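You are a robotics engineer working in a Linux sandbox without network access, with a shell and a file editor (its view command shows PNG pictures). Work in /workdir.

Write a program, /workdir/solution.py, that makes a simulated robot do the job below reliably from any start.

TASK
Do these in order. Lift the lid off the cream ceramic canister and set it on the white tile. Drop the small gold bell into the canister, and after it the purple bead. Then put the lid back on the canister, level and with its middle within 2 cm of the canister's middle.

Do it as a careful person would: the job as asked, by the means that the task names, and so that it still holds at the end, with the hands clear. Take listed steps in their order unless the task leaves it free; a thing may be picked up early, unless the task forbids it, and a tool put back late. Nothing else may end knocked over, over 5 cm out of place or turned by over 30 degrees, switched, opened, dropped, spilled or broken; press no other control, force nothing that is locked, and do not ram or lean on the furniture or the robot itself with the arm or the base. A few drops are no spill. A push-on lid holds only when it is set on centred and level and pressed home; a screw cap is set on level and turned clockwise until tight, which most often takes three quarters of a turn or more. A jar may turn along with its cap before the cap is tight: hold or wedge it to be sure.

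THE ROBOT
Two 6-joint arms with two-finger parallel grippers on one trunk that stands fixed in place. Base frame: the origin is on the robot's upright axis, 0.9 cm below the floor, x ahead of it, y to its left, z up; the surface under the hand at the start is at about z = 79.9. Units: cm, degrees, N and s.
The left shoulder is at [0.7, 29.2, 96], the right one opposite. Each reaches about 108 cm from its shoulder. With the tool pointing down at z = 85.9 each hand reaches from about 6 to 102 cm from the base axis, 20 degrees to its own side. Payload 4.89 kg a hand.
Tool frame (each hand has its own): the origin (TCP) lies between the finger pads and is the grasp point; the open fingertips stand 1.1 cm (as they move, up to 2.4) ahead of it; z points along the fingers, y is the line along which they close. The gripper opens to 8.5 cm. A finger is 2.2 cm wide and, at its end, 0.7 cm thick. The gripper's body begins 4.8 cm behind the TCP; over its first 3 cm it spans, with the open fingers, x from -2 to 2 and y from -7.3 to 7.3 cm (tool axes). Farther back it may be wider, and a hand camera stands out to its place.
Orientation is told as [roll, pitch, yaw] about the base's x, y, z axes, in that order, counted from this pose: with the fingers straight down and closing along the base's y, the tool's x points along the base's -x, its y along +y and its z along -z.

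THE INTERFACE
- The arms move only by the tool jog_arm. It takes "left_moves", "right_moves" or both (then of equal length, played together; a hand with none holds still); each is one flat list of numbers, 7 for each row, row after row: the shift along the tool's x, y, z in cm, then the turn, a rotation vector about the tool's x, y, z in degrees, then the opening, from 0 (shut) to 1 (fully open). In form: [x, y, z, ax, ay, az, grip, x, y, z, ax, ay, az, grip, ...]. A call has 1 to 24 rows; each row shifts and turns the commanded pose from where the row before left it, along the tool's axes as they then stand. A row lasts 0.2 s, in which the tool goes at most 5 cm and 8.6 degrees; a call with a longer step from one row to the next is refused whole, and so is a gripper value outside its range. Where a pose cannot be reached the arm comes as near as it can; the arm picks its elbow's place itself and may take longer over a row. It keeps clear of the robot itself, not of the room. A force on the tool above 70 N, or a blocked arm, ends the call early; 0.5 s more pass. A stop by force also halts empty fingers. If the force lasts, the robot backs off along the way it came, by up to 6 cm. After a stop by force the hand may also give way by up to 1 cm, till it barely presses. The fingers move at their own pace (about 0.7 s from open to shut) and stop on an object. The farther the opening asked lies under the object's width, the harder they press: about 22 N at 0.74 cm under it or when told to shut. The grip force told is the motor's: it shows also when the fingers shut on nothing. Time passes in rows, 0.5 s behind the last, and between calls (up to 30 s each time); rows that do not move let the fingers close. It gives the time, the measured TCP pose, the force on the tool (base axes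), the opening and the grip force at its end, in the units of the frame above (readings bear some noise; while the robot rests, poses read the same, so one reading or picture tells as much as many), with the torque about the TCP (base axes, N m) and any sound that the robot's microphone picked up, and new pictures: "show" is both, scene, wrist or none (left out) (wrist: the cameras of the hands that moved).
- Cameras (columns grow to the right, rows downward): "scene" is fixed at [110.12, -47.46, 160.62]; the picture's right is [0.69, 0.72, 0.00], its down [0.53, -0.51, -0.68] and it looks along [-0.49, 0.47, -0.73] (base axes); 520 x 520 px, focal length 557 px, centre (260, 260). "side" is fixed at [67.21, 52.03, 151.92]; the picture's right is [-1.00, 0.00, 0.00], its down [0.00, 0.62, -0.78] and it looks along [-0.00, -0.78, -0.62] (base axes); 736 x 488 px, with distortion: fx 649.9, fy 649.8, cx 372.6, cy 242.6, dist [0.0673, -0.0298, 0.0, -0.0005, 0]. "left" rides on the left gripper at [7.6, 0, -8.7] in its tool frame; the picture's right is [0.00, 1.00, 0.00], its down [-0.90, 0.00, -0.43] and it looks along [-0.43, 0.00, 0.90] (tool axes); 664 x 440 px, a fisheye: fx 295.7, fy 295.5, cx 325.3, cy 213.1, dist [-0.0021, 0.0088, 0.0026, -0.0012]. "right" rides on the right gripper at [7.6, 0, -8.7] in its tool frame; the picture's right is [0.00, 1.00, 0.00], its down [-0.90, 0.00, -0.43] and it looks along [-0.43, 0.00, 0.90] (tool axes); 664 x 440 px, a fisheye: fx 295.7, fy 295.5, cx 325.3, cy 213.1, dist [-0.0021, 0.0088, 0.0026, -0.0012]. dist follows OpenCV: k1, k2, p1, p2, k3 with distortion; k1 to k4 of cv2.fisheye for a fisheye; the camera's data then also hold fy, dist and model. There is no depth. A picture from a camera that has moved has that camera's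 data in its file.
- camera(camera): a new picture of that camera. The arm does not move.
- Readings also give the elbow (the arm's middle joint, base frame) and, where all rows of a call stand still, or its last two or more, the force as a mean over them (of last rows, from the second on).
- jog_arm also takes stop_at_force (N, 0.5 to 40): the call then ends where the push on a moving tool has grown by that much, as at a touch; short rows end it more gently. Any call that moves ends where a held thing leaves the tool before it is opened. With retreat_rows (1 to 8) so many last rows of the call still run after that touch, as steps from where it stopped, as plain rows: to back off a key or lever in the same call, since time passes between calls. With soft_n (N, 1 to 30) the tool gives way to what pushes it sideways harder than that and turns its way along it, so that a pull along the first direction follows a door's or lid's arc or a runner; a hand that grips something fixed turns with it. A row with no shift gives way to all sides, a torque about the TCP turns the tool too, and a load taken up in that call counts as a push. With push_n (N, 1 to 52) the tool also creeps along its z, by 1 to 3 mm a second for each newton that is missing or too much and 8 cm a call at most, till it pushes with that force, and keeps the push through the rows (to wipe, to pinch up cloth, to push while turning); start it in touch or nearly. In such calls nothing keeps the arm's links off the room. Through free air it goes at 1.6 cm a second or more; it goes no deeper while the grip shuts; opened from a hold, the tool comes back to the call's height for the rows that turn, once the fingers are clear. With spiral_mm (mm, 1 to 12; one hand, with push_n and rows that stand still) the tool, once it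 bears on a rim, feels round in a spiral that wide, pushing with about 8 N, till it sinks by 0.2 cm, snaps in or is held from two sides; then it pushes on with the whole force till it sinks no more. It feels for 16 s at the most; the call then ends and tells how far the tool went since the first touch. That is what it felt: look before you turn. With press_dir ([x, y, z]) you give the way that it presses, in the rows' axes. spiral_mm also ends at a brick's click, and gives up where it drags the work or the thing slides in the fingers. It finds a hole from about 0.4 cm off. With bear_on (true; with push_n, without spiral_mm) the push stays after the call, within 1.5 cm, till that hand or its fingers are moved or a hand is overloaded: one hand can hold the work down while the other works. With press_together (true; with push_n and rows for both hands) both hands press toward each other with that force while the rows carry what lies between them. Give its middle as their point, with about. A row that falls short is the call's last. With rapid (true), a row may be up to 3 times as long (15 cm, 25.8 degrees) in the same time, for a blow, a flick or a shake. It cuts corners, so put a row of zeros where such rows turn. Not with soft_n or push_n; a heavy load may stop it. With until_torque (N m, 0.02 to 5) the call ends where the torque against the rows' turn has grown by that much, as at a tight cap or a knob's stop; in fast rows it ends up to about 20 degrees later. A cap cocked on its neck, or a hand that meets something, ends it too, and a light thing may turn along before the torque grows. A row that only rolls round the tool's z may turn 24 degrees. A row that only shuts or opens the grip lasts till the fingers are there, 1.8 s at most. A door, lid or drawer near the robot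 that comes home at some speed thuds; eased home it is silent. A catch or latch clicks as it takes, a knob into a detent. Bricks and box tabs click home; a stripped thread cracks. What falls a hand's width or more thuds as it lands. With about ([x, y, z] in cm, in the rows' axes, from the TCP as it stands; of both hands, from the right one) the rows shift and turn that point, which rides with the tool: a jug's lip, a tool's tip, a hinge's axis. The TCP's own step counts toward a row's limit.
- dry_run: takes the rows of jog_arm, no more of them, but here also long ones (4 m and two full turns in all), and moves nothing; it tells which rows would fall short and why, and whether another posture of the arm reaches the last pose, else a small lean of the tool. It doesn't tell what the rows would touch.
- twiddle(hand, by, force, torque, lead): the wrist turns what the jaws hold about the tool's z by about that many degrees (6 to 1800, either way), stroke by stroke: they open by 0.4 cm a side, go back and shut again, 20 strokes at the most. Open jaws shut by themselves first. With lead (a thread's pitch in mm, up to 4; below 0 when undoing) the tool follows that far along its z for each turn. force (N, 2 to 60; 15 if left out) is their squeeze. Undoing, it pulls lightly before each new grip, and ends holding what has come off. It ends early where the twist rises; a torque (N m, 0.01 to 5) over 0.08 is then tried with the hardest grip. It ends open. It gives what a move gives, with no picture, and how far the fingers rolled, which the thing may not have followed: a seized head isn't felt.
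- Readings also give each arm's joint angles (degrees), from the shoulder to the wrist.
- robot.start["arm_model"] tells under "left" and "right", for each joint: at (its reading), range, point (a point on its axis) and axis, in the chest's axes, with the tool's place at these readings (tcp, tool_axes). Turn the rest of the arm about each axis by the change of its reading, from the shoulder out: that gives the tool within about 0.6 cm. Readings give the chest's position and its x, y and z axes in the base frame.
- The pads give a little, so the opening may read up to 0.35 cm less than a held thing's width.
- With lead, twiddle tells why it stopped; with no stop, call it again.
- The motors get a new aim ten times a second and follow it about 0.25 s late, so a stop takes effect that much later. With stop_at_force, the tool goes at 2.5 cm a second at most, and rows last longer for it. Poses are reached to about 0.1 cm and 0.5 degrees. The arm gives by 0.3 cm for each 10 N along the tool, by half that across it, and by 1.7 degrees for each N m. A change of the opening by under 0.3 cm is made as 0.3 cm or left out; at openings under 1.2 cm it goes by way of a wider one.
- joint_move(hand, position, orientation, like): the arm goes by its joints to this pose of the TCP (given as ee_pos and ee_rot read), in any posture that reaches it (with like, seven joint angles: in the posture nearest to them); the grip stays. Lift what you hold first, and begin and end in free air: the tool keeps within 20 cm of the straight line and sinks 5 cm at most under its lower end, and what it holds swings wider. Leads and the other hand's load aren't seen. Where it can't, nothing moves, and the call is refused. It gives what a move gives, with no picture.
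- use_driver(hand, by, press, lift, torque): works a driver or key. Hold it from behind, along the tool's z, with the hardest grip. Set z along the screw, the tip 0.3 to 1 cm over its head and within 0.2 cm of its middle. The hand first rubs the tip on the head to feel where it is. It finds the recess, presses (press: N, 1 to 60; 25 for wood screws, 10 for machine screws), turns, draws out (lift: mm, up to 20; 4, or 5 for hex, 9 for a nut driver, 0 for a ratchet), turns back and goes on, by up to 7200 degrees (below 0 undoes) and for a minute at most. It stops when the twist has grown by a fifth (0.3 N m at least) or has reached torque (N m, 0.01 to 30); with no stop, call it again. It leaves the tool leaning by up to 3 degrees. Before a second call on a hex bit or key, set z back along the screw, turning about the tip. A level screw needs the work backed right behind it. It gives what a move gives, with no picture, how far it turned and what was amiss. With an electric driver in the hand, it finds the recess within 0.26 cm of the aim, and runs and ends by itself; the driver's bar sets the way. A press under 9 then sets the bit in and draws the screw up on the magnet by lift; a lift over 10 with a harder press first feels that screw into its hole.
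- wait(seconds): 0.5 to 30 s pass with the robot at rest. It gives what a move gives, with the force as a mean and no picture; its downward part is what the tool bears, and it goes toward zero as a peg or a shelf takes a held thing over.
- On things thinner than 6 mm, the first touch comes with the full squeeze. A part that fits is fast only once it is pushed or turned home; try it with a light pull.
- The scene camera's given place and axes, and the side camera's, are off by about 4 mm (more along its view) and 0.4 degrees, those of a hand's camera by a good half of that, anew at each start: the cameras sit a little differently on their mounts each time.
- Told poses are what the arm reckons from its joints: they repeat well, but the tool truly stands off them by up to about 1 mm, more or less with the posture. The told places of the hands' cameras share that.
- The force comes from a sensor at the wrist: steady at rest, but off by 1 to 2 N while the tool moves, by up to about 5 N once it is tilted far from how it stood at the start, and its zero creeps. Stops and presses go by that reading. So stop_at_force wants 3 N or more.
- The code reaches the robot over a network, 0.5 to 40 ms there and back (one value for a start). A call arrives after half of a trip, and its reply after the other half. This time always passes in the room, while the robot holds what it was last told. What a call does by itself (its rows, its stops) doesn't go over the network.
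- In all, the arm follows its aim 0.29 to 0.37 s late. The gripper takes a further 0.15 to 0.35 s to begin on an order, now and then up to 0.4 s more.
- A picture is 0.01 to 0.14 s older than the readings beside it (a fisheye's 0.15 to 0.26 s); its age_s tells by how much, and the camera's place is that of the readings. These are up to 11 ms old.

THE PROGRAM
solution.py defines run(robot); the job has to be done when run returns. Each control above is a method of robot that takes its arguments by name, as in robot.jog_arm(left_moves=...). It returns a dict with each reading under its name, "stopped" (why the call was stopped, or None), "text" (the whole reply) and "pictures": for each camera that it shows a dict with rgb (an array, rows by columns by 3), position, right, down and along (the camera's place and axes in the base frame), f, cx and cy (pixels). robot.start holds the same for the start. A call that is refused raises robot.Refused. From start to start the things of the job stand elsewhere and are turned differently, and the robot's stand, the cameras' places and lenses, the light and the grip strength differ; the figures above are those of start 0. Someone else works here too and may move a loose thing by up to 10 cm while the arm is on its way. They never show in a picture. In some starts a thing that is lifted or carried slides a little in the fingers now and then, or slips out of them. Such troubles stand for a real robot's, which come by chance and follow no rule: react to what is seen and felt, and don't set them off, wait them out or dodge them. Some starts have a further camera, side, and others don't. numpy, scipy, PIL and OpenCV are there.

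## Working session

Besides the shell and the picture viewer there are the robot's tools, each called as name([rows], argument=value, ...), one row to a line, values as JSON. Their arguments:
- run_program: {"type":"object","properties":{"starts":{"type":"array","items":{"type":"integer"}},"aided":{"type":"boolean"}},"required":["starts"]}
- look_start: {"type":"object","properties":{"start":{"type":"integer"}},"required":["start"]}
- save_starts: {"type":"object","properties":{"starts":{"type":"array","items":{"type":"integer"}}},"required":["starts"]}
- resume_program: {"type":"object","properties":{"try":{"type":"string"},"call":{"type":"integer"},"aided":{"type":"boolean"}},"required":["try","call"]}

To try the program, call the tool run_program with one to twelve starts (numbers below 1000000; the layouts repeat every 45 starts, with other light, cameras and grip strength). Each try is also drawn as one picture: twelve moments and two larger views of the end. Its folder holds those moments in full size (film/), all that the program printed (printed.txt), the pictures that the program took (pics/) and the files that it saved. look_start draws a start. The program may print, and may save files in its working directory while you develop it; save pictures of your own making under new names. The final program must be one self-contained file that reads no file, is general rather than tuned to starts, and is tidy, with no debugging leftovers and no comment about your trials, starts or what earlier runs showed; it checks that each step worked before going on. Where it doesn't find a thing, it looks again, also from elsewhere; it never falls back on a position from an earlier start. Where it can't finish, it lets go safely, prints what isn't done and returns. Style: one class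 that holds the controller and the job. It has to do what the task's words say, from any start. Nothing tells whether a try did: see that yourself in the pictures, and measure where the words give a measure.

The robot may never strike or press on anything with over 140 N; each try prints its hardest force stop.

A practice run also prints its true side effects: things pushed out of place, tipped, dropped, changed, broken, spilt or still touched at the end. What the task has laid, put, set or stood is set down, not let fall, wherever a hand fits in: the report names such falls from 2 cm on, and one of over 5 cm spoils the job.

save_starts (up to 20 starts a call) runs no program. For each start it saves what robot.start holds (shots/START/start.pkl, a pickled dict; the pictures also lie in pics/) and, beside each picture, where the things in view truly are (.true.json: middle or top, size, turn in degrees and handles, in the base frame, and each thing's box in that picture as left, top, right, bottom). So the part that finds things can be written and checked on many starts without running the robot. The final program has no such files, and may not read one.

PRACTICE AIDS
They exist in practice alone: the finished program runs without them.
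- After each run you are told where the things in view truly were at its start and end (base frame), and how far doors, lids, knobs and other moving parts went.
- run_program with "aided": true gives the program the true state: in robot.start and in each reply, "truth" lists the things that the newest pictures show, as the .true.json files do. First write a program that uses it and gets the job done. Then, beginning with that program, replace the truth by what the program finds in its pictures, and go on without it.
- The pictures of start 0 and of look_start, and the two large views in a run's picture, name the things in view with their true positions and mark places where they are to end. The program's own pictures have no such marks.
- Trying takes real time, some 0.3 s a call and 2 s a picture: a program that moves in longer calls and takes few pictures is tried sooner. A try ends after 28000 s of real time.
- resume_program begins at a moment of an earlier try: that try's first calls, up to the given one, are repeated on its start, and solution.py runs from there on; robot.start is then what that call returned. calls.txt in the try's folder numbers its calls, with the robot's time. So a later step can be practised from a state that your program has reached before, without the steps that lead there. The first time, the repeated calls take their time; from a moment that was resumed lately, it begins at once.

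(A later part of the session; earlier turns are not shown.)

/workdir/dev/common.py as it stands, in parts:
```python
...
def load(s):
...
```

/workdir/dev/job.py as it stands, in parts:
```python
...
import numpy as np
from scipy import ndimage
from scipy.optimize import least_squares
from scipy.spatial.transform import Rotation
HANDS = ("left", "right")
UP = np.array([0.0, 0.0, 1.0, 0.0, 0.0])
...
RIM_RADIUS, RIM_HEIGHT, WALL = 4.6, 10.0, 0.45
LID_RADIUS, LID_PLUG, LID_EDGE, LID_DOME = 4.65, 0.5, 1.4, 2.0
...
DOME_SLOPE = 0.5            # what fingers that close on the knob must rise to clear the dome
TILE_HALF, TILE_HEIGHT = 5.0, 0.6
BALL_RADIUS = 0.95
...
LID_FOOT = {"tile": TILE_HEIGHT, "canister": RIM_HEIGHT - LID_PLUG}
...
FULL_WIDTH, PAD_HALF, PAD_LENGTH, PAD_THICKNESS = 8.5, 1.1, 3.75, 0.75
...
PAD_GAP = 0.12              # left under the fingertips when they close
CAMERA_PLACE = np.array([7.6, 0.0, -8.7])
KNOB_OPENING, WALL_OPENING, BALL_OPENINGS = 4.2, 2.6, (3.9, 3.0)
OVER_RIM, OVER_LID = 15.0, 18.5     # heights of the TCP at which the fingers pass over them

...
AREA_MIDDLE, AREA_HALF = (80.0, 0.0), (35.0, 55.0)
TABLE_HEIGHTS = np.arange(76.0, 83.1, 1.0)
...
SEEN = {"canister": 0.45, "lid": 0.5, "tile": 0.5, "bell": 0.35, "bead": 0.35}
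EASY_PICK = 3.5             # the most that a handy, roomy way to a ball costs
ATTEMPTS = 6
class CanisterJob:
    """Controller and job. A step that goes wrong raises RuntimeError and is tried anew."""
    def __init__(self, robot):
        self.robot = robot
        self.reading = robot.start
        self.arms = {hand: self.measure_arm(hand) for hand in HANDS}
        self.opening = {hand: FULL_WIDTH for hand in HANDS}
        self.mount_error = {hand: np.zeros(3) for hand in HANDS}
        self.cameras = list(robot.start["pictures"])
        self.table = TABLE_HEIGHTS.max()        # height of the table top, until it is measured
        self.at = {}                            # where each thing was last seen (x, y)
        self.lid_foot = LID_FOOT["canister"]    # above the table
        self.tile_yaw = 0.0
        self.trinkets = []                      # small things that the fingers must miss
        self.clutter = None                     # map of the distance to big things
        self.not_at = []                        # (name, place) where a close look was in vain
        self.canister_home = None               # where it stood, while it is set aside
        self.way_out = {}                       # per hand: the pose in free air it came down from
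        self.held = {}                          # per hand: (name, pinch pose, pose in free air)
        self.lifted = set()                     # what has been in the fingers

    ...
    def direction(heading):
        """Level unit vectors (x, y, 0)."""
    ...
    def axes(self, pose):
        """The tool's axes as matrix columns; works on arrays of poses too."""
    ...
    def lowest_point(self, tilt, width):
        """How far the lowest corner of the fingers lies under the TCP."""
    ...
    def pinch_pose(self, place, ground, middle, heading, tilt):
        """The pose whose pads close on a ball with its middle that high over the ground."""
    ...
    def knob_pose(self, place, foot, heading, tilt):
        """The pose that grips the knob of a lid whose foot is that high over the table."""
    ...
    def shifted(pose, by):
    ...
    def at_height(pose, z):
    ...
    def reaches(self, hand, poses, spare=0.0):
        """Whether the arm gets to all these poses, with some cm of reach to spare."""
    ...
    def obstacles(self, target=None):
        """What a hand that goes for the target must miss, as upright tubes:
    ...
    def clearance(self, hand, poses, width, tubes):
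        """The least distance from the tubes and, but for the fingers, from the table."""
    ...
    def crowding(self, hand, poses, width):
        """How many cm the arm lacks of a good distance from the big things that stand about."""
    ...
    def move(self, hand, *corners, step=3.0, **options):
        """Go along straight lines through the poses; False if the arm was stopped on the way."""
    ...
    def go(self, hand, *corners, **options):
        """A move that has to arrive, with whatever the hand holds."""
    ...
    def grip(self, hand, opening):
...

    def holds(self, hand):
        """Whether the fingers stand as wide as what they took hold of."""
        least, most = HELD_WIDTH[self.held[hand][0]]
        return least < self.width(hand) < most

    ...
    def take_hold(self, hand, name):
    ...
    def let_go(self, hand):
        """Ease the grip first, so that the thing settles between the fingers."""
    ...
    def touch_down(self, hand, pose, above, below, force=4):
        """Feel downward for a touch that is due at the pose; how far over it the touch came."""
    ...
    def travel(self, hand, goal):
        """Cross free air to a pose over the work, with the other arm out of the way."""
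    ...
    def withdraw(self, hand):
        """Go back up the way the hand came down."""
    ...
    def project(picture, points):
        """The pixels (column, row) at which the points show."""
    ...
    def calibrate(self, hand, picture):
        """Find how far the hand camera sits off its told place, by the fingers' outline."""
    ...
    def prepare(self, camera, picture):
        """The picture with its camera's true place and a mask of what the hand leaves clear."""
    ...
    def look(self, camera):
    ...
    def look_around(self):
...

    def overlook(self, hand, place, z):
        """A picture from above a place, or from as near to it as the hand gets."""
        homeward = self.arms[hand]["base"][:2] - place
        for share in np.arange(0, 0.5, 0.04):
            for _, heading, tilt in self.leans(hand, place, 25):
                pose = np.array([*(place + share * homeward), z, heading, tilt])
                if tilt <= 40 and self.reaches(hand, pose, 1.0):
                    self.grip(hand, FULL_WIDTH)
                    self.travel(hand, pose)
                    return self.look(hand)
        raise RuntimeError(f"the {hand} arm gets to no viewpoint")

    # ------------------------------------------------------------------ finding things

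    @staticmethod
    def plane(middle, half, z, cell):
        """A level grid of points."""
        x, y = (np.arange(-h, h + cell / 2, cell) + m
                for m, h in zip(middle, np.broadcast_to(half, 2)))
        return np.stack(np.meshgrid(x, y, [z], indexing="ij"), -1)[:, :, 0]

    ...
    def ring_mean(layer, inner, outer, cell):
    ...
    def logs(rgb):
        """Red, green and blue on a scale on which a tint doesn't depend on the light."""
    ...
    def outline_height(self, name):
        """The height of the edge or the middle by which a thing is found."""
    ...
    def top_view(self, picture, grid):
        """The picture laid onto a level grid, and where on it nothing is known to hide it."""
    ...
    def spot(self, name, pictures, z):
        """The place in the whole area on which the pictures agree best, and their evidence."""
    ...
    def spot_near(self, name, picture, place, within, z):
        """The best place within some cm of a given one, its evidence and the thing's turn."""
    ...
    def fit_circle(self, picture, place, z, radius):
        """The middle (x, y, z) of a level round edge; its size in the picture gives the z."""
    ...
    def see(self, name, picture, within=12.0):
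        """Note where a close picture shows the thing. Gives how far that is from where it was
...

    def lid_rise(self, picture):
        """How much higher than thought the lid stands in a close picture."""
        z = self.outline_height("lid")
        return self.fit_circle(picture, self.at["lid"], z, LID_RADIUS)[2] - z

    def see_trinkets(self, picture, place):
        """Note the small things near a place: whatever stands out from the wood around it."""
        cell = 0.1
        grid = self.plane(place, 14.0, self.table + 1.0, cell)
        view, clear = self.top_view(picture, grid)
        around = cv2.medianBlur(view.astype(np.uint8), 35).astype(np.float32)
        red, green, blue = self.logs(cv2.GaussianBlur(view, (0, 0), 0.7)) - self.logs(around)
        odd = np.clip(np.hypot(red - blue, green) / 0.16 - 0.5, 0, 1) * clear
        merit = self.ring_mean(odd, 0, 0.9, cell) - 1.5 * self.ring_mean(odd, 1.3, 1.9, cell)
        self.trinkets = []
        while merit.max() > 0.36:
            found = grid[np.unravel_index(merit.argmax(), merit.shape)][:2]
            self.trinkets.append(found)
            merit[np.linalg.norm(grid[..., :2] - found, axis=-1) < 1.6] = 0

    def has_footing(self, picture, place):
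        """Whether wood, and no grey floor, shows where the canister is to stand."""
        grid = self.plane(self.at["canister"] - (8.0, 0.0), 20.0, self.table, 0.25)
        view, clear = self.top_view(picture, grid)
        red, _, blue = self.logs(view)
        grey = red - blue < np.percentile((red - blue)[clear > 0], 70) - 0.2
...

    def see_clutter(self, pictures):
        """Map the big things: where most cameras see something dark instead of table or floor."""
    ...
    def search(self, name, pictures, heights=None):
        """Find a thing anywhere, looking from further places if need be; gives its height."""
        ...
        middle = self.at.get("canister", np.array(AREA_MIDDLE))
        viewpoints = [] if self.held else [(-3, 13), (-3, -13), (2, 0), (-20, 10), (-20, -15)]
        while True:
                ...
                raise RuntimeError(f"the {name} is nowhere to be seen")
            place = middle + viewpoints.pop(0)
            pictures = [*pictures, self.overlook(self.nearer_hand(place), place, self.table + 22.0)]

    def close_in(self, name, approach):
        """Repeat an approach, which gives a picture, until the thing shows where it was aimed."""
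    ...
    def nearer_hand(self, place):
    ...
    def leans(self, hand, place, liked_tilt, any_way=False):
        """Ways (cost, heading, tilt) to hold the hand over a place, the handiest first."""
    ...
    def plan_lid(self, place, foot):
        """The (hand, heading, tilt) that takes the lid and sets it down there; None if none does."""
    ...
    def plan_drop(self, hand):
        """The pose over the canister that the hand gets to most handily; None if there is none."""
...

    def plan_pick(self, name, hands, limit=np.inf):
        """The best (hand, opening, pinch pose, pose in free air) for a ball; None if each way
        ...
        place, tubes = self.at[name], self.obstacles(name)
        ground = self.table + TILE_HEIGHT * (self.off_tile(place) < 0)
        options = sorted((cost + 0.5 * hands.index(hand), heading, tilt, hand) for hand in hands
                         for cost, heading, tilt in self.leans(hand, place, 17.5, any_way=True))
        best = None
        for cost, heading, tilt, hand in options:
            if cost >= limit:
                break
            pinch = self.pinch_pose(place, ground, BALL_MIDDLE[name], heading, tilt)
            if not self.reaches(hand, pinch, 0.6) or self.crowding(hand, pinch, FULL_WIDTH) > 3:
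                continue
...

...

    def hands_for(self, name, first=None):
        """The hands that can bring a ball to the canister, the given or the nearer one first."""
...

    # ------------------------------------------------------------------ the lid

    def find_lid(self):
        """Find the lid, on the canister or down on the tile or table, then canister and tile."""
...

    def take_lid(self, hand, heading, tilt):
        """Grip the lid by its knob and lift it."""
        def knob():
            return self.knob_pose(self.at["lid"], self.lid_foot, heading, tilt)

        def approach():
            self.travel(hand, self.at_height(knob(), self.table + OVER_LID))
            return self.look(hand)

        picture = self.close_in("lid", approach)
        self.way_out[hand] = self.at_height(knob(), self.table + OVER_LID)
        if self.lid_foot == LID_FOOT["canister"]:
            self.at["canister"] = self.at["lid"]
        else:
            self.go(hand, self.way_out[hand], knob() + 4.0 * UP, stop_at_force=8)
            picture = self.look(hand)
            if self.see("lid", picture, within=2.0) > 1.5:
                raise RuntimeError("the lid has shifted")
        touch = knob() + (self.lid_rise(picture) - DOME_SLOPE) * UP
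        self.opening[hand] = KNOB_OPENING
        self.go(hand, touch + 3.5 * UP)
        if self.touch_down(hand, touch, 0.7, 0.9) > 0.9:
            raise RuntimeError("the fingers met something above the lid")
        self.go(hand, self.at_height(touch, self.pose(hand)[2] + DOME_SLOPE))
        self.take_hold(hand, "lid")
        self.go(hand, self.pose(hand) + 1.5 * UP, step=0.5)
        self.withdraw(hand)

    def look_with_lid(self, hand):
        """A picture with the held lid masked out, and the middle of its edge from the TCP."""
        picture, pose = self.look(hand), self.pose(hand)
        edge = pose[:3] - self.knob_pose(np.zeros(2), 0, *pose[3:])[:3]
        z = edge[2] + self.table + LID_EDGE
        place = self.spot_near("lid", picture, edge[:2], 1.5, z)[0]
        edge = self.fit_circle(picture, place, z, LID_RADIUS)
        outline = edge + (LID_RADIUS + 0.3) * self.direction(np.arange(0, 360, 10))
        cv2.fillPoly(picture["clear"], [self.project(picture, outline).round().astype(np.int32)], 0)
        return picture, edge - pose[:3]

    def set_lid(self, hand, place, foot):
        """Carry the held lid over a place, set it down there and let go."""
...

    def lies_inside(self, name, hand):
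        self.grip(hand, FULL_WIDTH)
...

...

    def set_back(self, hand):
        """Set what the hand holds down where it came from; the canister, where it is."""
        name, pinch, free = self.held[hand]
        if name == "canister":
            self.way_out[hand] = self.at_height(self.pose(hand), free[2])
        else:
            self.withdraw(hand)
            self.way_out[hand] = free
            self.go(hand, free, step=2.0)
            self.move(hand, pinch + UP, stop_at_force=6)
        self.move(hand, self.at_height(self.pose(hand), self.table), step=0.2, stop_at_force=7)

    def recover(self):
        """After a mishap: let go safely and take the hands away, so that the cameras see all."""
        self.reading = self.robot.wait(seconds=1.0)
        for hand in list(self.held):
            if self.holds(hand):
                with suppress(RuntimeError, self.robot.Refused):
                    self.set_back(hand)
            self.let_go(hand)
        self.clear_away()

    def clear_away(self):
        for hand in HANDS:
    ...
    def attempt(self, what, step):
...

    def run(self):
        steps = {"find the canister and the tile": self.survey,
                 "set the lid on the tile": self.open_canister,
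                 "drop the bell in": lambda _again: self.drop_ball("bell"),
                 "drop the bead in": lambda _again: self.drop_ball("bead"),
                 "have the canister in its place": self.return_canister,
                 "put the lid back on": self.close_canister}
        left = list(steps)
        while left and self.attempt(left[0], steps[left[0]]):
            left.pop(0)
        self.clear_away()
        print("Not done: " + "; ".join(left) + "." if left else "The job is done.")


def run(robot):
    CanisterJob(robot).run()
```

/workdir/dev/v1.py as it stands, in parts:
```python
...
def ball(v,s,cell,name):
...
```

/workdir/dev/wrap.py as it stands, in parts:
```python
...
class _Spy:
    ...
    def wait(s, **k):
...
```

```bash
cd /workdir/dev && cp job.py job_v2.py && python3 - <<'E'
s=open('job.py').read()
def sub(a,b,new):
    global s
    i=s.index(a);j=s.index(b,i);s=s[:i]+new+s[j:]
def rep(a,b):
    global s
    assert s.count(a)==1,(s.count(a),a);s=s.replace(a,b)

sub("    def see_trinkets(self","    def has_footing(self",'''    def roundness(self, view, cell):
        """For each cell: how much of a sharp outline of a ball's size runs around it."""
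        down, across = np.gradient(self.logs(view), axis=(1, 2))
        edges = ((down + 1j * across) ** 2).sum(0)
        edges /= abs(edges) + 0.06 ** 2
        x, y = cell * np.mgrid[-12:13, -12:13]
        ring = abs(np.hypot(x, y) - BALL_RADIUS + 0.08) < 0.125
        return signal.fftconvolve(edges, ring * np.exp(-2j * np.arctan2(y, x)) / ring.sum(), "same").real

    def see_trinkets(self, picture, place):
        """Note the small round things near a place that stand out from the wood around them."""
        cell = 0.1
        grid = self.plane(place, 14.0, self.table + 1.0, cell)
        view, clear = self.top_view(picture, grid)
        around = cv2.medianBlur(view.astype(np.uint8), 35).astype(np.float32)
        view = cv2.GaussianBlur(view, (0, 0), 0.8)
        red, green, blue = self.logs(view) - self.logs(around)
        odd = np.clip(np.hypot(red - blue, green) / 0.16 - 0.5, 0, 1) * clear
        merit = (self.ring_mean(odd, 0, 0.9, cell) - 1.5 * self.ring_mean(odd, 1.3, 1.9, cell)
                 + self.roundness(view, cell))
        self.trinkets = []
        while merit.max() > 0.8:
            found = grid[np.unravel_index(merit.argmax(), merit.shape)][:2]
            self.trinkets.append(found)
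            merit[np.linalg.norm(grid[..., :2] - found, axis=-1) < 1.6] = 0
        self.trinkets = [found for found in self.trinkets
                         if np.linalg.norm(found - self.at["canister"]) > RIM_RADIUS]

''')
rep("from scipy import ndimage\n","from scipy import ndimage, signal\n")

sub("    def overlook(self","    # ------------------------------------------------------------------ finding things",'''    def overlook(self, place, height, hand=None):
        """A picture from right above a place, or from as near to it as a hand gets."""
        hand = hand or self.nearer_hand(place)
        homeward = self.arms[hand]["base"][:2] - place
        for share, (_, *lean) in product(np.arange(0, 0.5, 0.02), self.leans(hand, place, 22.5)):
            pose = np.array([*(place + share * homeward), self.table + height, *lean])
            pose = self.shifted(pose, -(self.axes(pose) @ CAMERA_PLACE)[:2])
            if pose[4] <= 45 and self.reaches(hand, pose, 1.0):
                self.open_wide(hand)
                self.travel(hand, pose)
                return self.look(hand)
        raise RuntimeError(f"the {hand} arm gets to no viewpoint")

''')
rep('''    def holds(self, hand):''','''    def open_wide(self, hand):
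        if self.opening[hand] < FULL_WIDTH:
            self.grip(hand, FULL_WIDTH)

    def holds(self, hand):''')
rep('''[(-3, 13), (-3, -13), (2, 0), (-20, 10), (-20, -15)]''','''[(0, 13), (0, -13), (5, 0), (-18, 10), (-18, -20)]''')
rep('''            place = middle + viewpoints.pop(0)
            pictures = [*pictures, self.overlook(self.nearer_hand(place), place, self.table + 22.0)]
''','''            pictures = [*pictures, self.overlook(middle + viewpoints.pop(0), OVER_ALL)]
''')
rep("OVER_RIM, OVER_LID = 15.0, 18.5     # heights of the TCP at which the fingers pass over them","OVER_RIM, OVER_LID, OVER_ALL = 15.0, 18.5, 22.0     # the TCP's height when passing over them")

sub("            if not self.reaches(hand, pinch, 0.6) or self.crowding","    def hands_for(self",'''            if not self.reaches(hand, pinch) or self.crowding(hand, pinch, BALL_OPENINGS[0]) > 3:
                continue
            cost += sum(1.0 for spare in (0.4, 0.8) if not self.reaches(hand, pinch, spare))
            cost += sum(1.5 for tried in self.tried_pinches
                        if np.linalg.norm((tried - pinch)[:2]) < 2 and abs(tried[3] - heading) < 28)
            rise = self.table + OVER_RIM - pinch[2]
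            back = -np.tan(np.radians(tilt)) * self.direction(heading)
            for narrow, opening in enumerate(BALL_OPENINGS):
                if self.clearance(hand, pinch, opening, tubes) < 0.1:
                    continue
                for slant in (0.0, 0.5):
                    free = self.shifted(pinch, rise * (UP[:3] + slant * back))
                    poses = np.linspace(pinch, free, 9)
                    if self.reaches(hand, poses):
                        gap = self.clearance(hand, poses, opening, tubes)
                        total = (cost + 1.5 * narrow + 0.2 * slant + 6 * max(0, 1.3 - gap) ** 2
                                 + 1.5 * self.crowding(hand, poses, opening))
                        if gap > 0.1 and total < limit:
                            best, limit = (hand, opening, pinch, free), total
        return best

    def free_of_trinkets(self, places, radius):
        return all(np.linalg.norm(places - trinket, axis=-1).min() > radius + BALL_RADIUS
                   for trinket in self.trinkets)

    def plan_room(self, name, picture, limit):
        """A free place near the canister where it would be out of the way to a ball, or None."""
        home, room = self.at["canister"], RIM_RADIUS + 0.7
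        for distance, heading in product((4, 7, 10, 13), (180, 150, 210, 120, 240, 90, 270)):
            way = home + np.linspace(3, distance, 6)[:, None] * self.direction(heading)[:2]
            if (min(map(self.off_tile, way)) > room and self.free_of_trinkets(way, room)
                    and self.has_footing(picture, way[-1])):
                self.at["canister"] = way[-1]
                roomy = self.plan_pick(name, limit)
                self.at["canister"] = home
                if roomy:
                    return way[-1]
        return None

''')
sub("    def hands_for(self","    # ------------------------------------------------------------------ the lid","")
sub("    def plan_pick(self","        ground = self.table + TILE_HEIGHT",'''    def plan_pick(self, name, limit):
        """The best (hand, opening, pinch pose, pose in free air) for a ball; None if each way
        costs more than the limit."""
        place, tubes = self.at[name], self.obstacles(name)
''')
sub("        options = sorted((cost + 0.5 * hands.index","        best = None\n",'''        options = sorted((cost + 0.5 * (hand != self.nearer_hand(place)), heading, tilt, hand)
                         for hand in HANDS if self.plan_drop(hand) is not None
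                         for cost, heading, tilt in self.leans(hand, place, 17.5, any_way=True))
''')
rep("EASY_PICK = 3.5             # the most that a handy, roomy way to a ball costs","EASY_PICK, HARD_PICK = 4.5, 14.0    # the most that a roomy and a tight way to a ball cost")
rep('''        self.canister_home = None               # where it stood, while it is set aside
''','''        self.tried_pinches = []                 # poses that are not to be repeated
        self.canister_moves = []                # (from, to) while the canister is set aside
''')

sub("    def take_lid(self","    def set_back(self",'''    def take_lid(self, hand, heading, tilt):
        """Grip the lid by its knob and lift it. The first touch also tells the table's height."""
        def knob():
            return self.knob_pose(self.at["lid"], self.lid_foot, heading, tilt)

        def approach():
            self.travel(hand, self.at_height(knob(), self.table + OVER_LID))
            return self.look(hand)

        self.open_wide(hand)
        self.close_in("lid", approach)
        self.way_out[hand] = self.at_height(knob(), self.table + OVER_LID)
        if self.lid_foot == LID_FOOT["canister"]:
            self.at["canister"] = self.at["lid"]
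        else:
            self.go(hand, self.way_out[hand], knob() + 4.0 * UP, stop_at_force=8)
            self.confirm("lid", self.look(hand), 1.5)
        dome = knob() - DOME_SLOPE * UP
        self.opening[hand] = KNOB_OPENING
        self.go(hand, dome + 3.5 * UP)
        early = self.touch_down(hand, dome, 1.0, 1.2)
        if early > 1.5:
            raise RuntimeError("the fingers met something above the lid")
        if "lid" not in self.lifted:
            self.table += np.clip(early, -0.5, 0.5)
        self.go(hand, dome + (early + DOME_SLOPE) * UP)
        self.take_hold(hand, "lid")
        self.go(hand, self.pose(hand) + 1.5 * UP, step=0.5)
        self.withdraw(hand)

    def mask_lid(self, picture, edge):
        outline = edge + (LID_RADIUS + 0.3) * self.direction(np.arange(0, 360, 10))
        cv2.fillPoly(picture["clear"], [self.project(picture, outline).round().astype(np.int32)], 0)

    def look_with_lid(self, hand):
        """A picture with the held lid masked out, and the middle of its edge from the TCP."""
        picture, pose = self.look(hand), self.pose(hand)
        edge = pose[:3] - self.knob_pose(np.zeros(2), 0, *pose[3:])[:3]
        z = edge[2] + self.table + LID_EDGE
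        place = self.spot_near("lid", picture, edge[:2], 1.5, z)[0]
        edge = self.fit_circle(picture, place, z, LID_RADIUS)
        self.mask_lid(picture, edge)
        return picture, edge - pose[:3]

    def check_rim_hidden(self, picture):
        """No open rim may show beside the place where the lid covers the canister."""
        place, evidence, _ = self.spot_near("canister", picture, self.at["canister"], 12.0,
                                            self.outline_height("canister"))
        if evidence > SEEN["canister"] and np.linalg.norm(place - self.at["canister"]) > 1.0:
            raise RuntimeError("the canister is not under the lid")

    def set_lid(self, hand, place, foot):
        """Carry the held lid over a place, set it down there and let go."""
        knob = self.knob_pose(place, foot, *self.held[hand][2][3:])
        self.go(hand, self.at_height(knob, self.table + OVER_LID), step=2.0)
        self.way_out[hand] = self.at_height(knob, self.table + OVER_LID)
        self.go(hand, knob + 2.5 * UP, stop_at_force=8)
        picture, offset = self.look_with_lid(hand)
        if foot == LID_FOOT["canister"]:
            self.check_rim_hidden(picture)
        seat = np.r_[[*place, self.table + foot + LID_EDGE] - offset, knob[3:]]
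        if self.touch_down(hand, seat, 1.2, 1.2) > 1.6:
            raise RuntimeError("the lid met something on its way down")
        self.at["lid"], self.lid_foot = place, foot
        self.let_go(hand)
        self.go(hand, self.pose(hand) + 4.0 * UP, step=1.5)
        self.open_wide(hand)
        self.withdraw(hand)

    def bring_lid_nearer(self):
        """Set the lid on a free part of the table, where the other arm can take it over."""
        middle = (self.at["tile"] + self.at["canister"]) / 2 - (15.0, 0.0)
        self.see_trinkets(self.overlook(middle, OVER_ALL), middle)
        for place in middle + np.array(list(product((0, -4, 4), (0, -6, 6)))):
            plan = self.free_of_trinkets(place, LID_RADIUS + 1.5) and self.plan_lid(place, 0.0)
            if plan:
                self.take_lid(*plan)
                return self.set_lid(plan[0], place, 0.0)
        raise RuntimeError("no hand gets at the lid")

    def fetch_lid(self, goal):
        """Lift the lid with a hand that also reaches the goal; gives that hand."""
        if self.plan_lid(self.at[goal], LID_FOOT[goal]) is None:
            self.bring_lid_nearer()
        plan = self.plan_lid(self.at[goal], LID_FOOT[goal])
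        if plan is None:
            raise RuntimeError(f"neither arm reaches both the lid and the {goal}")
        self.close_in(goal, lambda: self.overlook(self.at[goal], OVER_LID, plan[0]))
        self.take_lid(*plan)
        return plan[0]

    def open_canister(self, again):
        """Lift the lid off, set it on the tile and see that it stands there."""
        if again:
            self.search("tile", self.find_lid())
        hand = self.fetch_lid("tile")
        self.set_lid(hand, self.at["tile"], TILE_HEIGHT)
        picture = self.look(hand)
        self.confirm("lid", picture, 1.2)
        self.confirm("tile", picture, 1.2)

    def close_canister(self, again):
        """Put the lid back and see that it has sunk into the rim, where it lies level."""
        def approach():
            pose = self.knob_pose(self.at["canister"], 0, *lean)
            pose = self.shifted(pose, -9.5 * self.direction(lean[0]))
            self.go(hand, self.at_height(pose, self.table + OVER_LID), step=2.0)
            return self.look_with_lid(hand)[0]

        if again:
            self.find_lid()
            if self.lid_foot == LID_FOOT["canister"]:
                self.open_canister(again)
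        hand = self.fetch_lid("canister")
        lean = self.held[hand][2][3:]
        self.close_in("canister", approach)
        self.set_lid(hand, self.at["canister"], LID_FOOT["canister"])
        picture = self.look(hand)
        off = self.see("lid", picture, within=3.0)
        if off > 0.6 or (off > 0.3 and self.lid_rise(picture) > 0.3):
            raise RuntimeError("the lid has not sunk into the rim")
        self.mask_lid(picture, np.array([*self.at["lid"], self.outline_height("lid")]))
        self.check_rim_hidden(picture)

    # ------------------------------------------------------------------ the open canister

    def look_inside(self, hand=None):
        return self.close_in("canister", lambda: self.overlook(self.at["canister"], OVER_RIM, hand))

    def contents(self, picture):
        """The balls that a picture from over the open canister shows on its pale floor."""
        cell = 0.1
        grid = self.plane(self.at["canister"], RIM_RADIUS, self.table + 1.2, cell)
        view, clear = self.top_view(picture, grid)
        floor = clear * (np.linalg.norm(grid[..., :2] - self.at["canister"], axis=-1) < 4.0) > 0
        red, green, blue = self.logs(cv2.GaussianBlur(view, (0, 0), 1)[floor])
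        redder, bluer = (tint - np.median(tint) for tint in (red - green, blue - green))
        patches = {"bell": bluer < -0.3, "bead": bluer > 0.25}
        return [name for name, patch in patches.items()
                if np.sum(patch & (redder > 0.07)) * cell ** 2 > 0.6]

    def move_canister(self, place):
        """Take the open canister by its wall and carry it just over the table to a place."""
        hand = self.nearer_hand(max(place, self.at["canister"], key=np.linalg.norm))
        self.look_inside(hand)
        for _, heading, tilt in self.leans(hand, self.at["canister"], 20):
            wall = ((RIM_RADIUS - WALL / 2) * self.direction(heading + 90 * self.arms[hand]["side"])
                    - 1.5 * np.sin(np.radians(tilt)) * self.direction(heading))[:2]
            start, end = (np.array([*(middle + wall), self.table + RIM_HEIGHT + 0.2, heading, tilt])
                          for middle in (self.at["canister"], place))
            above = [self.at_height(pose, self.table + OVER_RIM) for pose in (start, end)]
            if self.reaches(hand, [start, end, *above], 0.6):
                break
        else:
            raise RuntimeError(f"the canister is out of the {hand} arm's reach")
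        self.opening[hand] = WALL_OPENING
        self.travel(hand, above[0])
        self.way_out[hand] = above[0]
        self.go(hand, start, stop_at_force=6)
        self.take_hold(hand, "canister")
        self.way_out[hand] = (above[0] + above[1]) / 2
        self.go(hand, start + UP, end + UP, step=0.5, stop_at_force=15)
        self.at["canister"], self.way_out[hand] = place, above[1]
        self.touch_down(hand, end, 0.9, 0.8, force=8)
        self.let_go(hand)
        self.withdraw(hand)

    def make_room(self, name):
        """Set the canister a little aside if that opens a better way to the ball."""
        home, behind = self.at["canister"], [self.at[name], *self.trinkets]
        front = home - (9.0, 0.0)
        picture = self.overlook(front, OVER_ALL)
        self.see_trinkets(picture, front)
        self.trinkets += behind
        place = self.plan_room(name, picture, EASY_PICK - 1)
        if place is None and self.plan_pick(name, HARD_PICK - 4) is None:
            place = self.plan_room(name, picture, HARD_PICK - 5)
        if place is not None:
            self.canister_moves.append((home, place))
            self.move_canister(place)

    def return_canister(self, _again):
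        """Bring the canister back the way it came, unless someone has moved it since."""
        while self.canister_moves:
            home, aside = self.canister_moves[-1]
            self.look_inside()
            legs = np.linalg.norm(self.at["canister"] - [home, aside], axis=1)
            if legs[0] > 1.0 and legs.sum() < np.linalg.norm(home - aside) + 3.0:
                self.move_canister(home)
            else:
                self.canister_moves.pop()

    # ------------------------------------------------------------------ bell and bead

    def size_up(self, name):
        """Look closely at a ball and at what stands around it."""
        picture = self.close_in(name, lambda: self.overlook(self.at[name], OVER_RIM))
        self.see("canister", picture)
        self.see_trinkets(picture, self.at[name])

    def take_ball(self, name, hand, opening, pinch, free):
        """Pinch the bell or the bead off the table and lift it."""
        near = pinch + (free - pinch) * 3.0 / (free - pinch)[2]
        planned = self.at[name]
        self.tried_pinches.append(pinch)
        self.opening[hand] = opening
        self.travel(hand, free)
        self.way_out[hand] = free
        self.go(hand, near, stop_at_force=8)
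        self.confirm(name, self.look(hand), 0.9)
        pinch = self.shifted(pinch, self.at[name] - planned)
        lift = (PAD_GAP + self.lowest_point(pinch[4], 2 * BALL_RADIUS)
                - self.lowest_point(pinch[4], opening))
        self.go(hand, self.shifted(near, self.at[name] - planned))
        if self.touch_down(hand, pinch - lift * UP, 0.6, 0.9) > 0.5:
            raise RuntimeError(f"the fingers met something beside the {name}")
        self.go(hand, self.at_height(pinch, self.pose(hand)[2] + lift))
        self.take_hold(hand, name)
        self.go(hand, near, step=1.0)
        self.withdraw(hand)

    def release_inside(self, hand):
        """Bring the held ball into the canister's mouth and let it go there."""
        def approach():
            pose = self.plan_drop(hand)
            if pose is None:
                raise RuntimeError(f"the canister is out of the {hand} arm's reach")
            self.travel(hand, pose)
            return self.look(hand)

        self.close_in("canister", approach)
        level = self.pinch_pose(self.at["canister"], self.table + RIM_HEIGHT, BALL_RADIUS,
                                *self.pose(hand)[3:])
        depth = max((depth for depth in np.arange(-1.0, 2.6, 0.5)
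                     if self.clearance(hand, level - depth * UP, 3.3, self.obstacles()) > 0.8),
                    default=-1.0)
        self.way_out[hand] = self.at_height(level, self.table + OVER_RIM)
        self.go(hand, level + 1.5 * UP, level - depth * UP, stop_at_force=6)
        self.confirm("canister", self.look(hand), 1.5)
        self.let_go(hand)
        self.withdraw(hand)

    def drop_ball(self, name):
        """Drop the bell or the bead into the canister and see that it lies there."""
        if name in self.lifted and name in self.contents(self.look_inside()):
            return
        pictures = self.look_around()
        self.search("canister", pictures)
        self.search(name, pictures)
        self.size_up(name)
        plan = self.plan_pick(name, EASY_PICK)
        if plan is None:
            self.make_room(name)
            self.size_up(name)
            plan = self.plan_pick(name, HARD_PICK)
        if plan is None:
            raise RuntimeError(f"no hand gets at the {name}")
        self.take_ball(name, *plan)
        self.release_inside(plan[0])
        if name not in self.contents(self.look_inside(plan[0])):
            raise RuntimeError(f"the {name} is not to be seen in the canister")

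    # ------------------------------------------------------------------ the job

    def survey(self, again):
        """Find the closed canister, the tile, the table's height and what else stands about."""
        if again:
            pictures = self.look_around()
        else:
            for hand in HANDS:
                self.calibrate(hand, self.robot.start["pictures"][hand])
            pictures = [self.prepare(*item) for item in self.robot.start["pictures"].items()]
        edge = self.lid_foot + LID_EDGE
        self.at["lid"] = self.at["canister"] = np.array(AREA_MIDDLE)
        self.table = self.search("lid", pictures, TABLE_HEIGHTS + edge) - edge
        self.at["canister"] = self.at["lid"]
        close = self.overlook(self.at["lid"], TABLE_HEIGHTS.max() - self.table + OVER_LID)
        self.table = self.search("lid", [*pictures, close], TABLE_HEIGHTS + edge) - edge
        if self.see("lid", close) == np.inf:
            self.not_at.append(("lid", self.at["lid"]))
            raise RuntimeError("the canister is not where it seemed to be")
        self.at["canister"] = self.at["lid"]
        self.table += self.lid_rise(close)
        self.search("tile", [*pictures, close])
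        self.see_clutter(pictures)

''')
rep('''    def lid_rise(self, picture):''','''    def confirm(self, name, picture, tolerance):
        """A close picture has to show the thing about where it is thought to be."""
        if self.see(name, picture, within=tolerance + 1.5) > tolerance:
            raise RuntimeError(f"the {name} is not where it should be")

    def lid_rise(self, picture):''')
rep("        self.way_out[hand] = (above[0] + above[1]) / 2\n","")
sub("    def set_back(self","    def clear_away(self",'''    def set_back(self, hand):
        """Set what the hand holds down where it came from; the canister, where it is."""
        name, pinch, free = self.held[hand]
        if name != "canister":
            self.withdraw(hand)
            self.way_out[hand] = free
            self.go(hand, free, step=2.0)
            self.move(hand, pinch + UP, stop_at_force=6)
        self.move(hand, self.at_height(self.pose(hand), self.table), step=0.2, stop_at_force=7)

    def recover(self):
        """After a mishap: let go safely and take the hands away, so that the cameras see all."""
        self.reading = self.robot.wait(seconds=0.5)
        for hand, (name, _, free) in list(self.held.items()):
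            if name == "canister":
                self.way_out[hand] = self.at_height(self.pose(hand), free[2])
            if self.holds(hand):
                with suppress(RuntimeError, self.robot.Refused):
                    self.set_back(hand)
            self.let_go(hand)
        self.clear_away()

''')
sub("    def run(self):","def run(robot)",'''    def run(self):
        tidying = "put the canister back in its place"
        steps = {"find the canister and the tile": self.survey,
                 "set the lid on the tile": self.open_canister,
                 "drop the bell in": lambda _again: self.drop_ball("bell"),
                 "drop the bead in": lambda _again: self.drop_ball("bead"),
                 tidying: self.return_canister,
                 "put the lid back on": self.close_canister}
        undone = []
        for what, step in steps.items():
            due = what == tidying or undone in ([], [tidying])
            if not (due and self.attempt(what, step)):
                undone.append(what)
        self.clear_away()
        print("Not done: " + "; ".join(undone) + "." if undone else "The job is done.")


''')
open('job.py','w').write(s)
w=open('wrap.py').read().replace("lies_inside","contents check_rim_hidden")
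open('wrap.py','w').write(w)
E
python3 -m pyflakes job.py 2>&1 | head; python3 t11.py; python3 -c "
import cv2;print(cv2.imread('m1.png').shape)"
cat > t1.py <<'E'
from common import *
import job,time,types,sys
for s in range(20):
  o=''
  for side in(1,0):
    d,T=load(s)
    if not side: del d['pictures']['side']
    J=job.CanisterJob(types.SimpleNamespace(start=d))
    for h in job.HANDS: J.calibrate(h,d['pictures'][h])
    z0=T['canister']['foot_top_z'][0];P=[J.prepare(c,p) for c,p in d['pictures'].items()]
    F=[J.spot('lid',P,z+10.9) for z in job.TABLE_HEIGHTS];b=np.argmax([f[1] for f in F]);J.table=z0
    o+=' || dz %4.1f lid %.1f %.2f'%(job.TABLE_HEIGHTS[b]-z0,np.linalg.norm(F[b][0]-T['canister']['centre'][:2]),F[b][1])
    pl,ev=J.spot('tile',P,z0+.6);o+=' tile %.1f %.2f'%(np.linalg.norm(pl-T['fern tile']['centre'][:2]),ev)
  print(s,o)
E
python3 t1.py; cat job.py wrap.py > ../solution.py
```

```text
python3.13: No module named pyflakes
(452, 1582, 3)
0  || dz  0.1 lid 0.5 2.58 tile 0.6 2.47 || dz  0.1 lid 0.5 1.65 tile 0.6 1.62
1  || dz -0.1 lid 0.3 2.68 tile 0.1 2.35 || dz -0.1 lid 0.2 1.93 tile 0.2 1.51
2  || dz -0.4 lid 0.3 2.72 tile 0.1 2.24 || dz -0.4 lid 0.3 1.84 tile 0.2 1.36
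3  || dz  0.7 lid 0.7 2.40 tile 0.1 2.13 || dz  0.7 lid 0.9 1.57 tile 0.6 1.49
4  || dz -0.4 lid 0.2 1.93 tile 0.3 2.63 || dz -0.4 lid 0.4 1.00 tile 0.0 1.77
5  || dz  0.5 lid 0.4 2.34 tile 0.6 2.48 || dz  0.5 lid 0.6 1.44 tile 0.6 1.62
6  || dz -0.6 lid 0.7 2.58 tile 0.5 2.58 || dz -0.6 lid 1.0 1.80 tile 0.5 1.69
7  || dz -0.4 lid 0.6 1.59 tile 0.6 2.17 || dz -0.4 lid 0.3 1.07 tile 0.6 1.74
8  || dz -0.4 lid 0.4 2.18 tile 0.1 2.91 || dz -0.4 lid 0.2 1.59 tile 0.1 2.14
9  || dz  0.0 lid 0.3 2.70 tile 0.3 3.08 || dz  0.0 lid 0.2 1.80 tile 0.3 2.24
10  || dz -0.3 lid 0.3 2.32 tile 0.5 1.95 || dz -1.3 lid 1.3 1.70 tile 0.8 1.60
11  || dz  0.1 lid 0.4 2.29 tile 0.4 2.93 || dz  0.1 lid 0.4 1.40 tile 0.7 2.08
12  || dz  0.2 lid 0.2 1.82 tile 0.3 3.45 || dz  1.2 lid 1.1 0.92 tile 0.3 2.60
13  || dz -0.2 lid 0.3 3.40 tile 0.1 2.19 || dz -0.2 lid 0.1 2.50 tile 0.3 1.32
14  || dz  0.1 lid 0.2 2.17 tile 0.2 1.59 || dz  0.1 lid 0.3 1.32 tile 0.2 0.73
15  || dz  0.1 lid 0.2 1.78 tile 0.2 2.52 || dz  0.1 lid 0.3 1.01 tile 0.3 1.79
16  || dz  0.4 lid 0.4 2.53 tile 0.1 2.17 || dz  0.4 lid 0.6 1.65 tile 0.4 1.39
17  || dz  0.0 lid 0.5 1.27 tile 0.4 1.91 || dz -4.0 lid 17.9 0.69 tile 0.9 1.17
18  || dz  0.3 lid 0.6 1.55 tile 0.4 2.13 || dz -0.7 lid 0.7 0.95 tile 0.5 1.64
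19  || dz  0.4 lid 0.3 2.26 tile 0.3 3.24 || dz -0.6 lid 0.4 1.45 tile 0.3 2.41Traceback (most recent call last):
  File "/workdir/dev/t11.py", line 6, in <module>
    J.table=e['table'];p=expose(e['p'],None);c=T[k[:4]][:2];J.see_trinkets(p,c)
                                                            ~~~~~~~~~~~~~~^^^^^
  File "/workdir/dev/job.py", line 623, in see_trinkets
    if np.linalg.norm(found - self.at["canister"]) > RIM_RADIUS]
                              ~~~~~~~^^^^^^^^^^^^
KeyError: 'canister'
```

```bash
cd /workdir; ls; ls dev; wc dev/job.py; cat dev/wrap.py
```

```text
dev
pics
runs
shots
solution.py
start0
common.py
ds.pkl
ds.py
g1.py
g2.py
g3.py
h1.py
h2.py
job.py
job_v1.py
job_v2.py
k1.py
kin.py
m1.png
m2.png
m3.png
mkds.py
mont.py
probe1.py
rest.txt
show.py
t1.py
t10.py
t11.py
t12.py
t13.py
t2.py
t3.py
t4.py
t5.py
t6.py
t7.py
t8.py
t9.py
tab.py
v1.py
wrap.py
 1128  6539 58555 dev/job.py


# ---------------------------------------------------------------- development wrapper
np.set_printoptions(precision=2, suppress=True, linewidth=200)
_N = {"lid": "canister lid", "canister": "canister", "tile": "fern tile", "bell": "jingle bell", "bead": "wooden bead", "thimble": "thimble"}


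def _p(*a):
    with open("log.txt", "a") as f:
        print(*a, file=f)


class _Spy:
    def __init__(s, r):
        s.r, s.start, s.Refused, s.T, s.n = r, r.start, r.Refused, {}, 0
        s.note(r.start)

    def note(s, x):
        for t in x.get("truth") or []:
            if t["name"] in _N.values():
                o = s.T.get(t["name"])
                if o is None or np.linalg.norm(np.subtract(o["centre"], t["centre"])) > 0.15 or abs(o["tilt"] - t["tilt"]) > 1:
                    _p("        true", t["name"], t["centre"], "yaw", t["yaw"], "tilt", t["tilt"])
                s.T[t["name"]] = t

    def camera(s, **k):
        x = s.r.camera(**k)
        s.n += 1
        _p("    %d cam" % s.n, k["camera"])
        s.note(x)
        return x

    def wait(s, **k):
        s.n += 1
        return s.r.wait(**k)

    def jog_arm(s, **k):
        x = s.r.jog_arm(**k)
        s.n += 1
        h = "left" if "left_moves" in k else "right"
        heard = [l for l in x["text"].split("\n") if l.startswith("heard")]
        _p("    %d ." % s.n, x["clock"], h[0], x[h + "_ee_pos"], x[h + "_ee_rot"], "F", x[h + "_contact_force"], "w", x[h + "_width"], (x["stopped"] or "").replace("the force on the tool changed by as much as was asked", "TOUCH")[:130], *heard)
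        return x


def _log(name):
    f = getattr(CanisterJob, name)

    def g(self, *a, **k):
        args = [x for x in a if isinstance(x, str)]
        try:
            r = f(self, *a, **k)
        except RuntimeError as e:
            _p("!!", name, args, e)
            raise
        t = self.robot.T.get(_N.get(args[0])) if args else None
        extra = ""
        if name in ("see", "search"):
            extra = "at %s" % self.at[args[0]]
        if t and name in ("see", "search"):
            extra += " ERR %s" % (self.at[args[0]] - t["centre"][:2])
        if name in ("touch_down", "survey") and "canister" in self.robot.T:
            extra = "tableERR %.2f" % (self.table - self.robot.T["canister"]["foot_top_z"][0])
        if name == "see_trinkets":
            extra = str(np.array(self.trinkets).tolist() and np.array(self.trinkets).round(1).tolist())
        o = r[1] if name == "look_with_lid" else r
        _p("*", name, args, str(o).replace("np.float64", "").replace("np.float32", "").replace("array", "")[:150], extra)
        return r
    setattr(CanisterJob, name, g)


for _n in "survey search spot see spot_near fit_circle lid_rise plan_lid plan_pick plan_room touch_down look_with_lid contents check_rim_hidden see_trinkets open_canister close_canister drop_ball move_canister recover".split():
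    if hasattr(CanisterJob, _n):
        _log(_n)


def run(robot):
    j = CanisterJob(_Spy(robot))
    j.run()
    _p("mount", j.mount_error)
```

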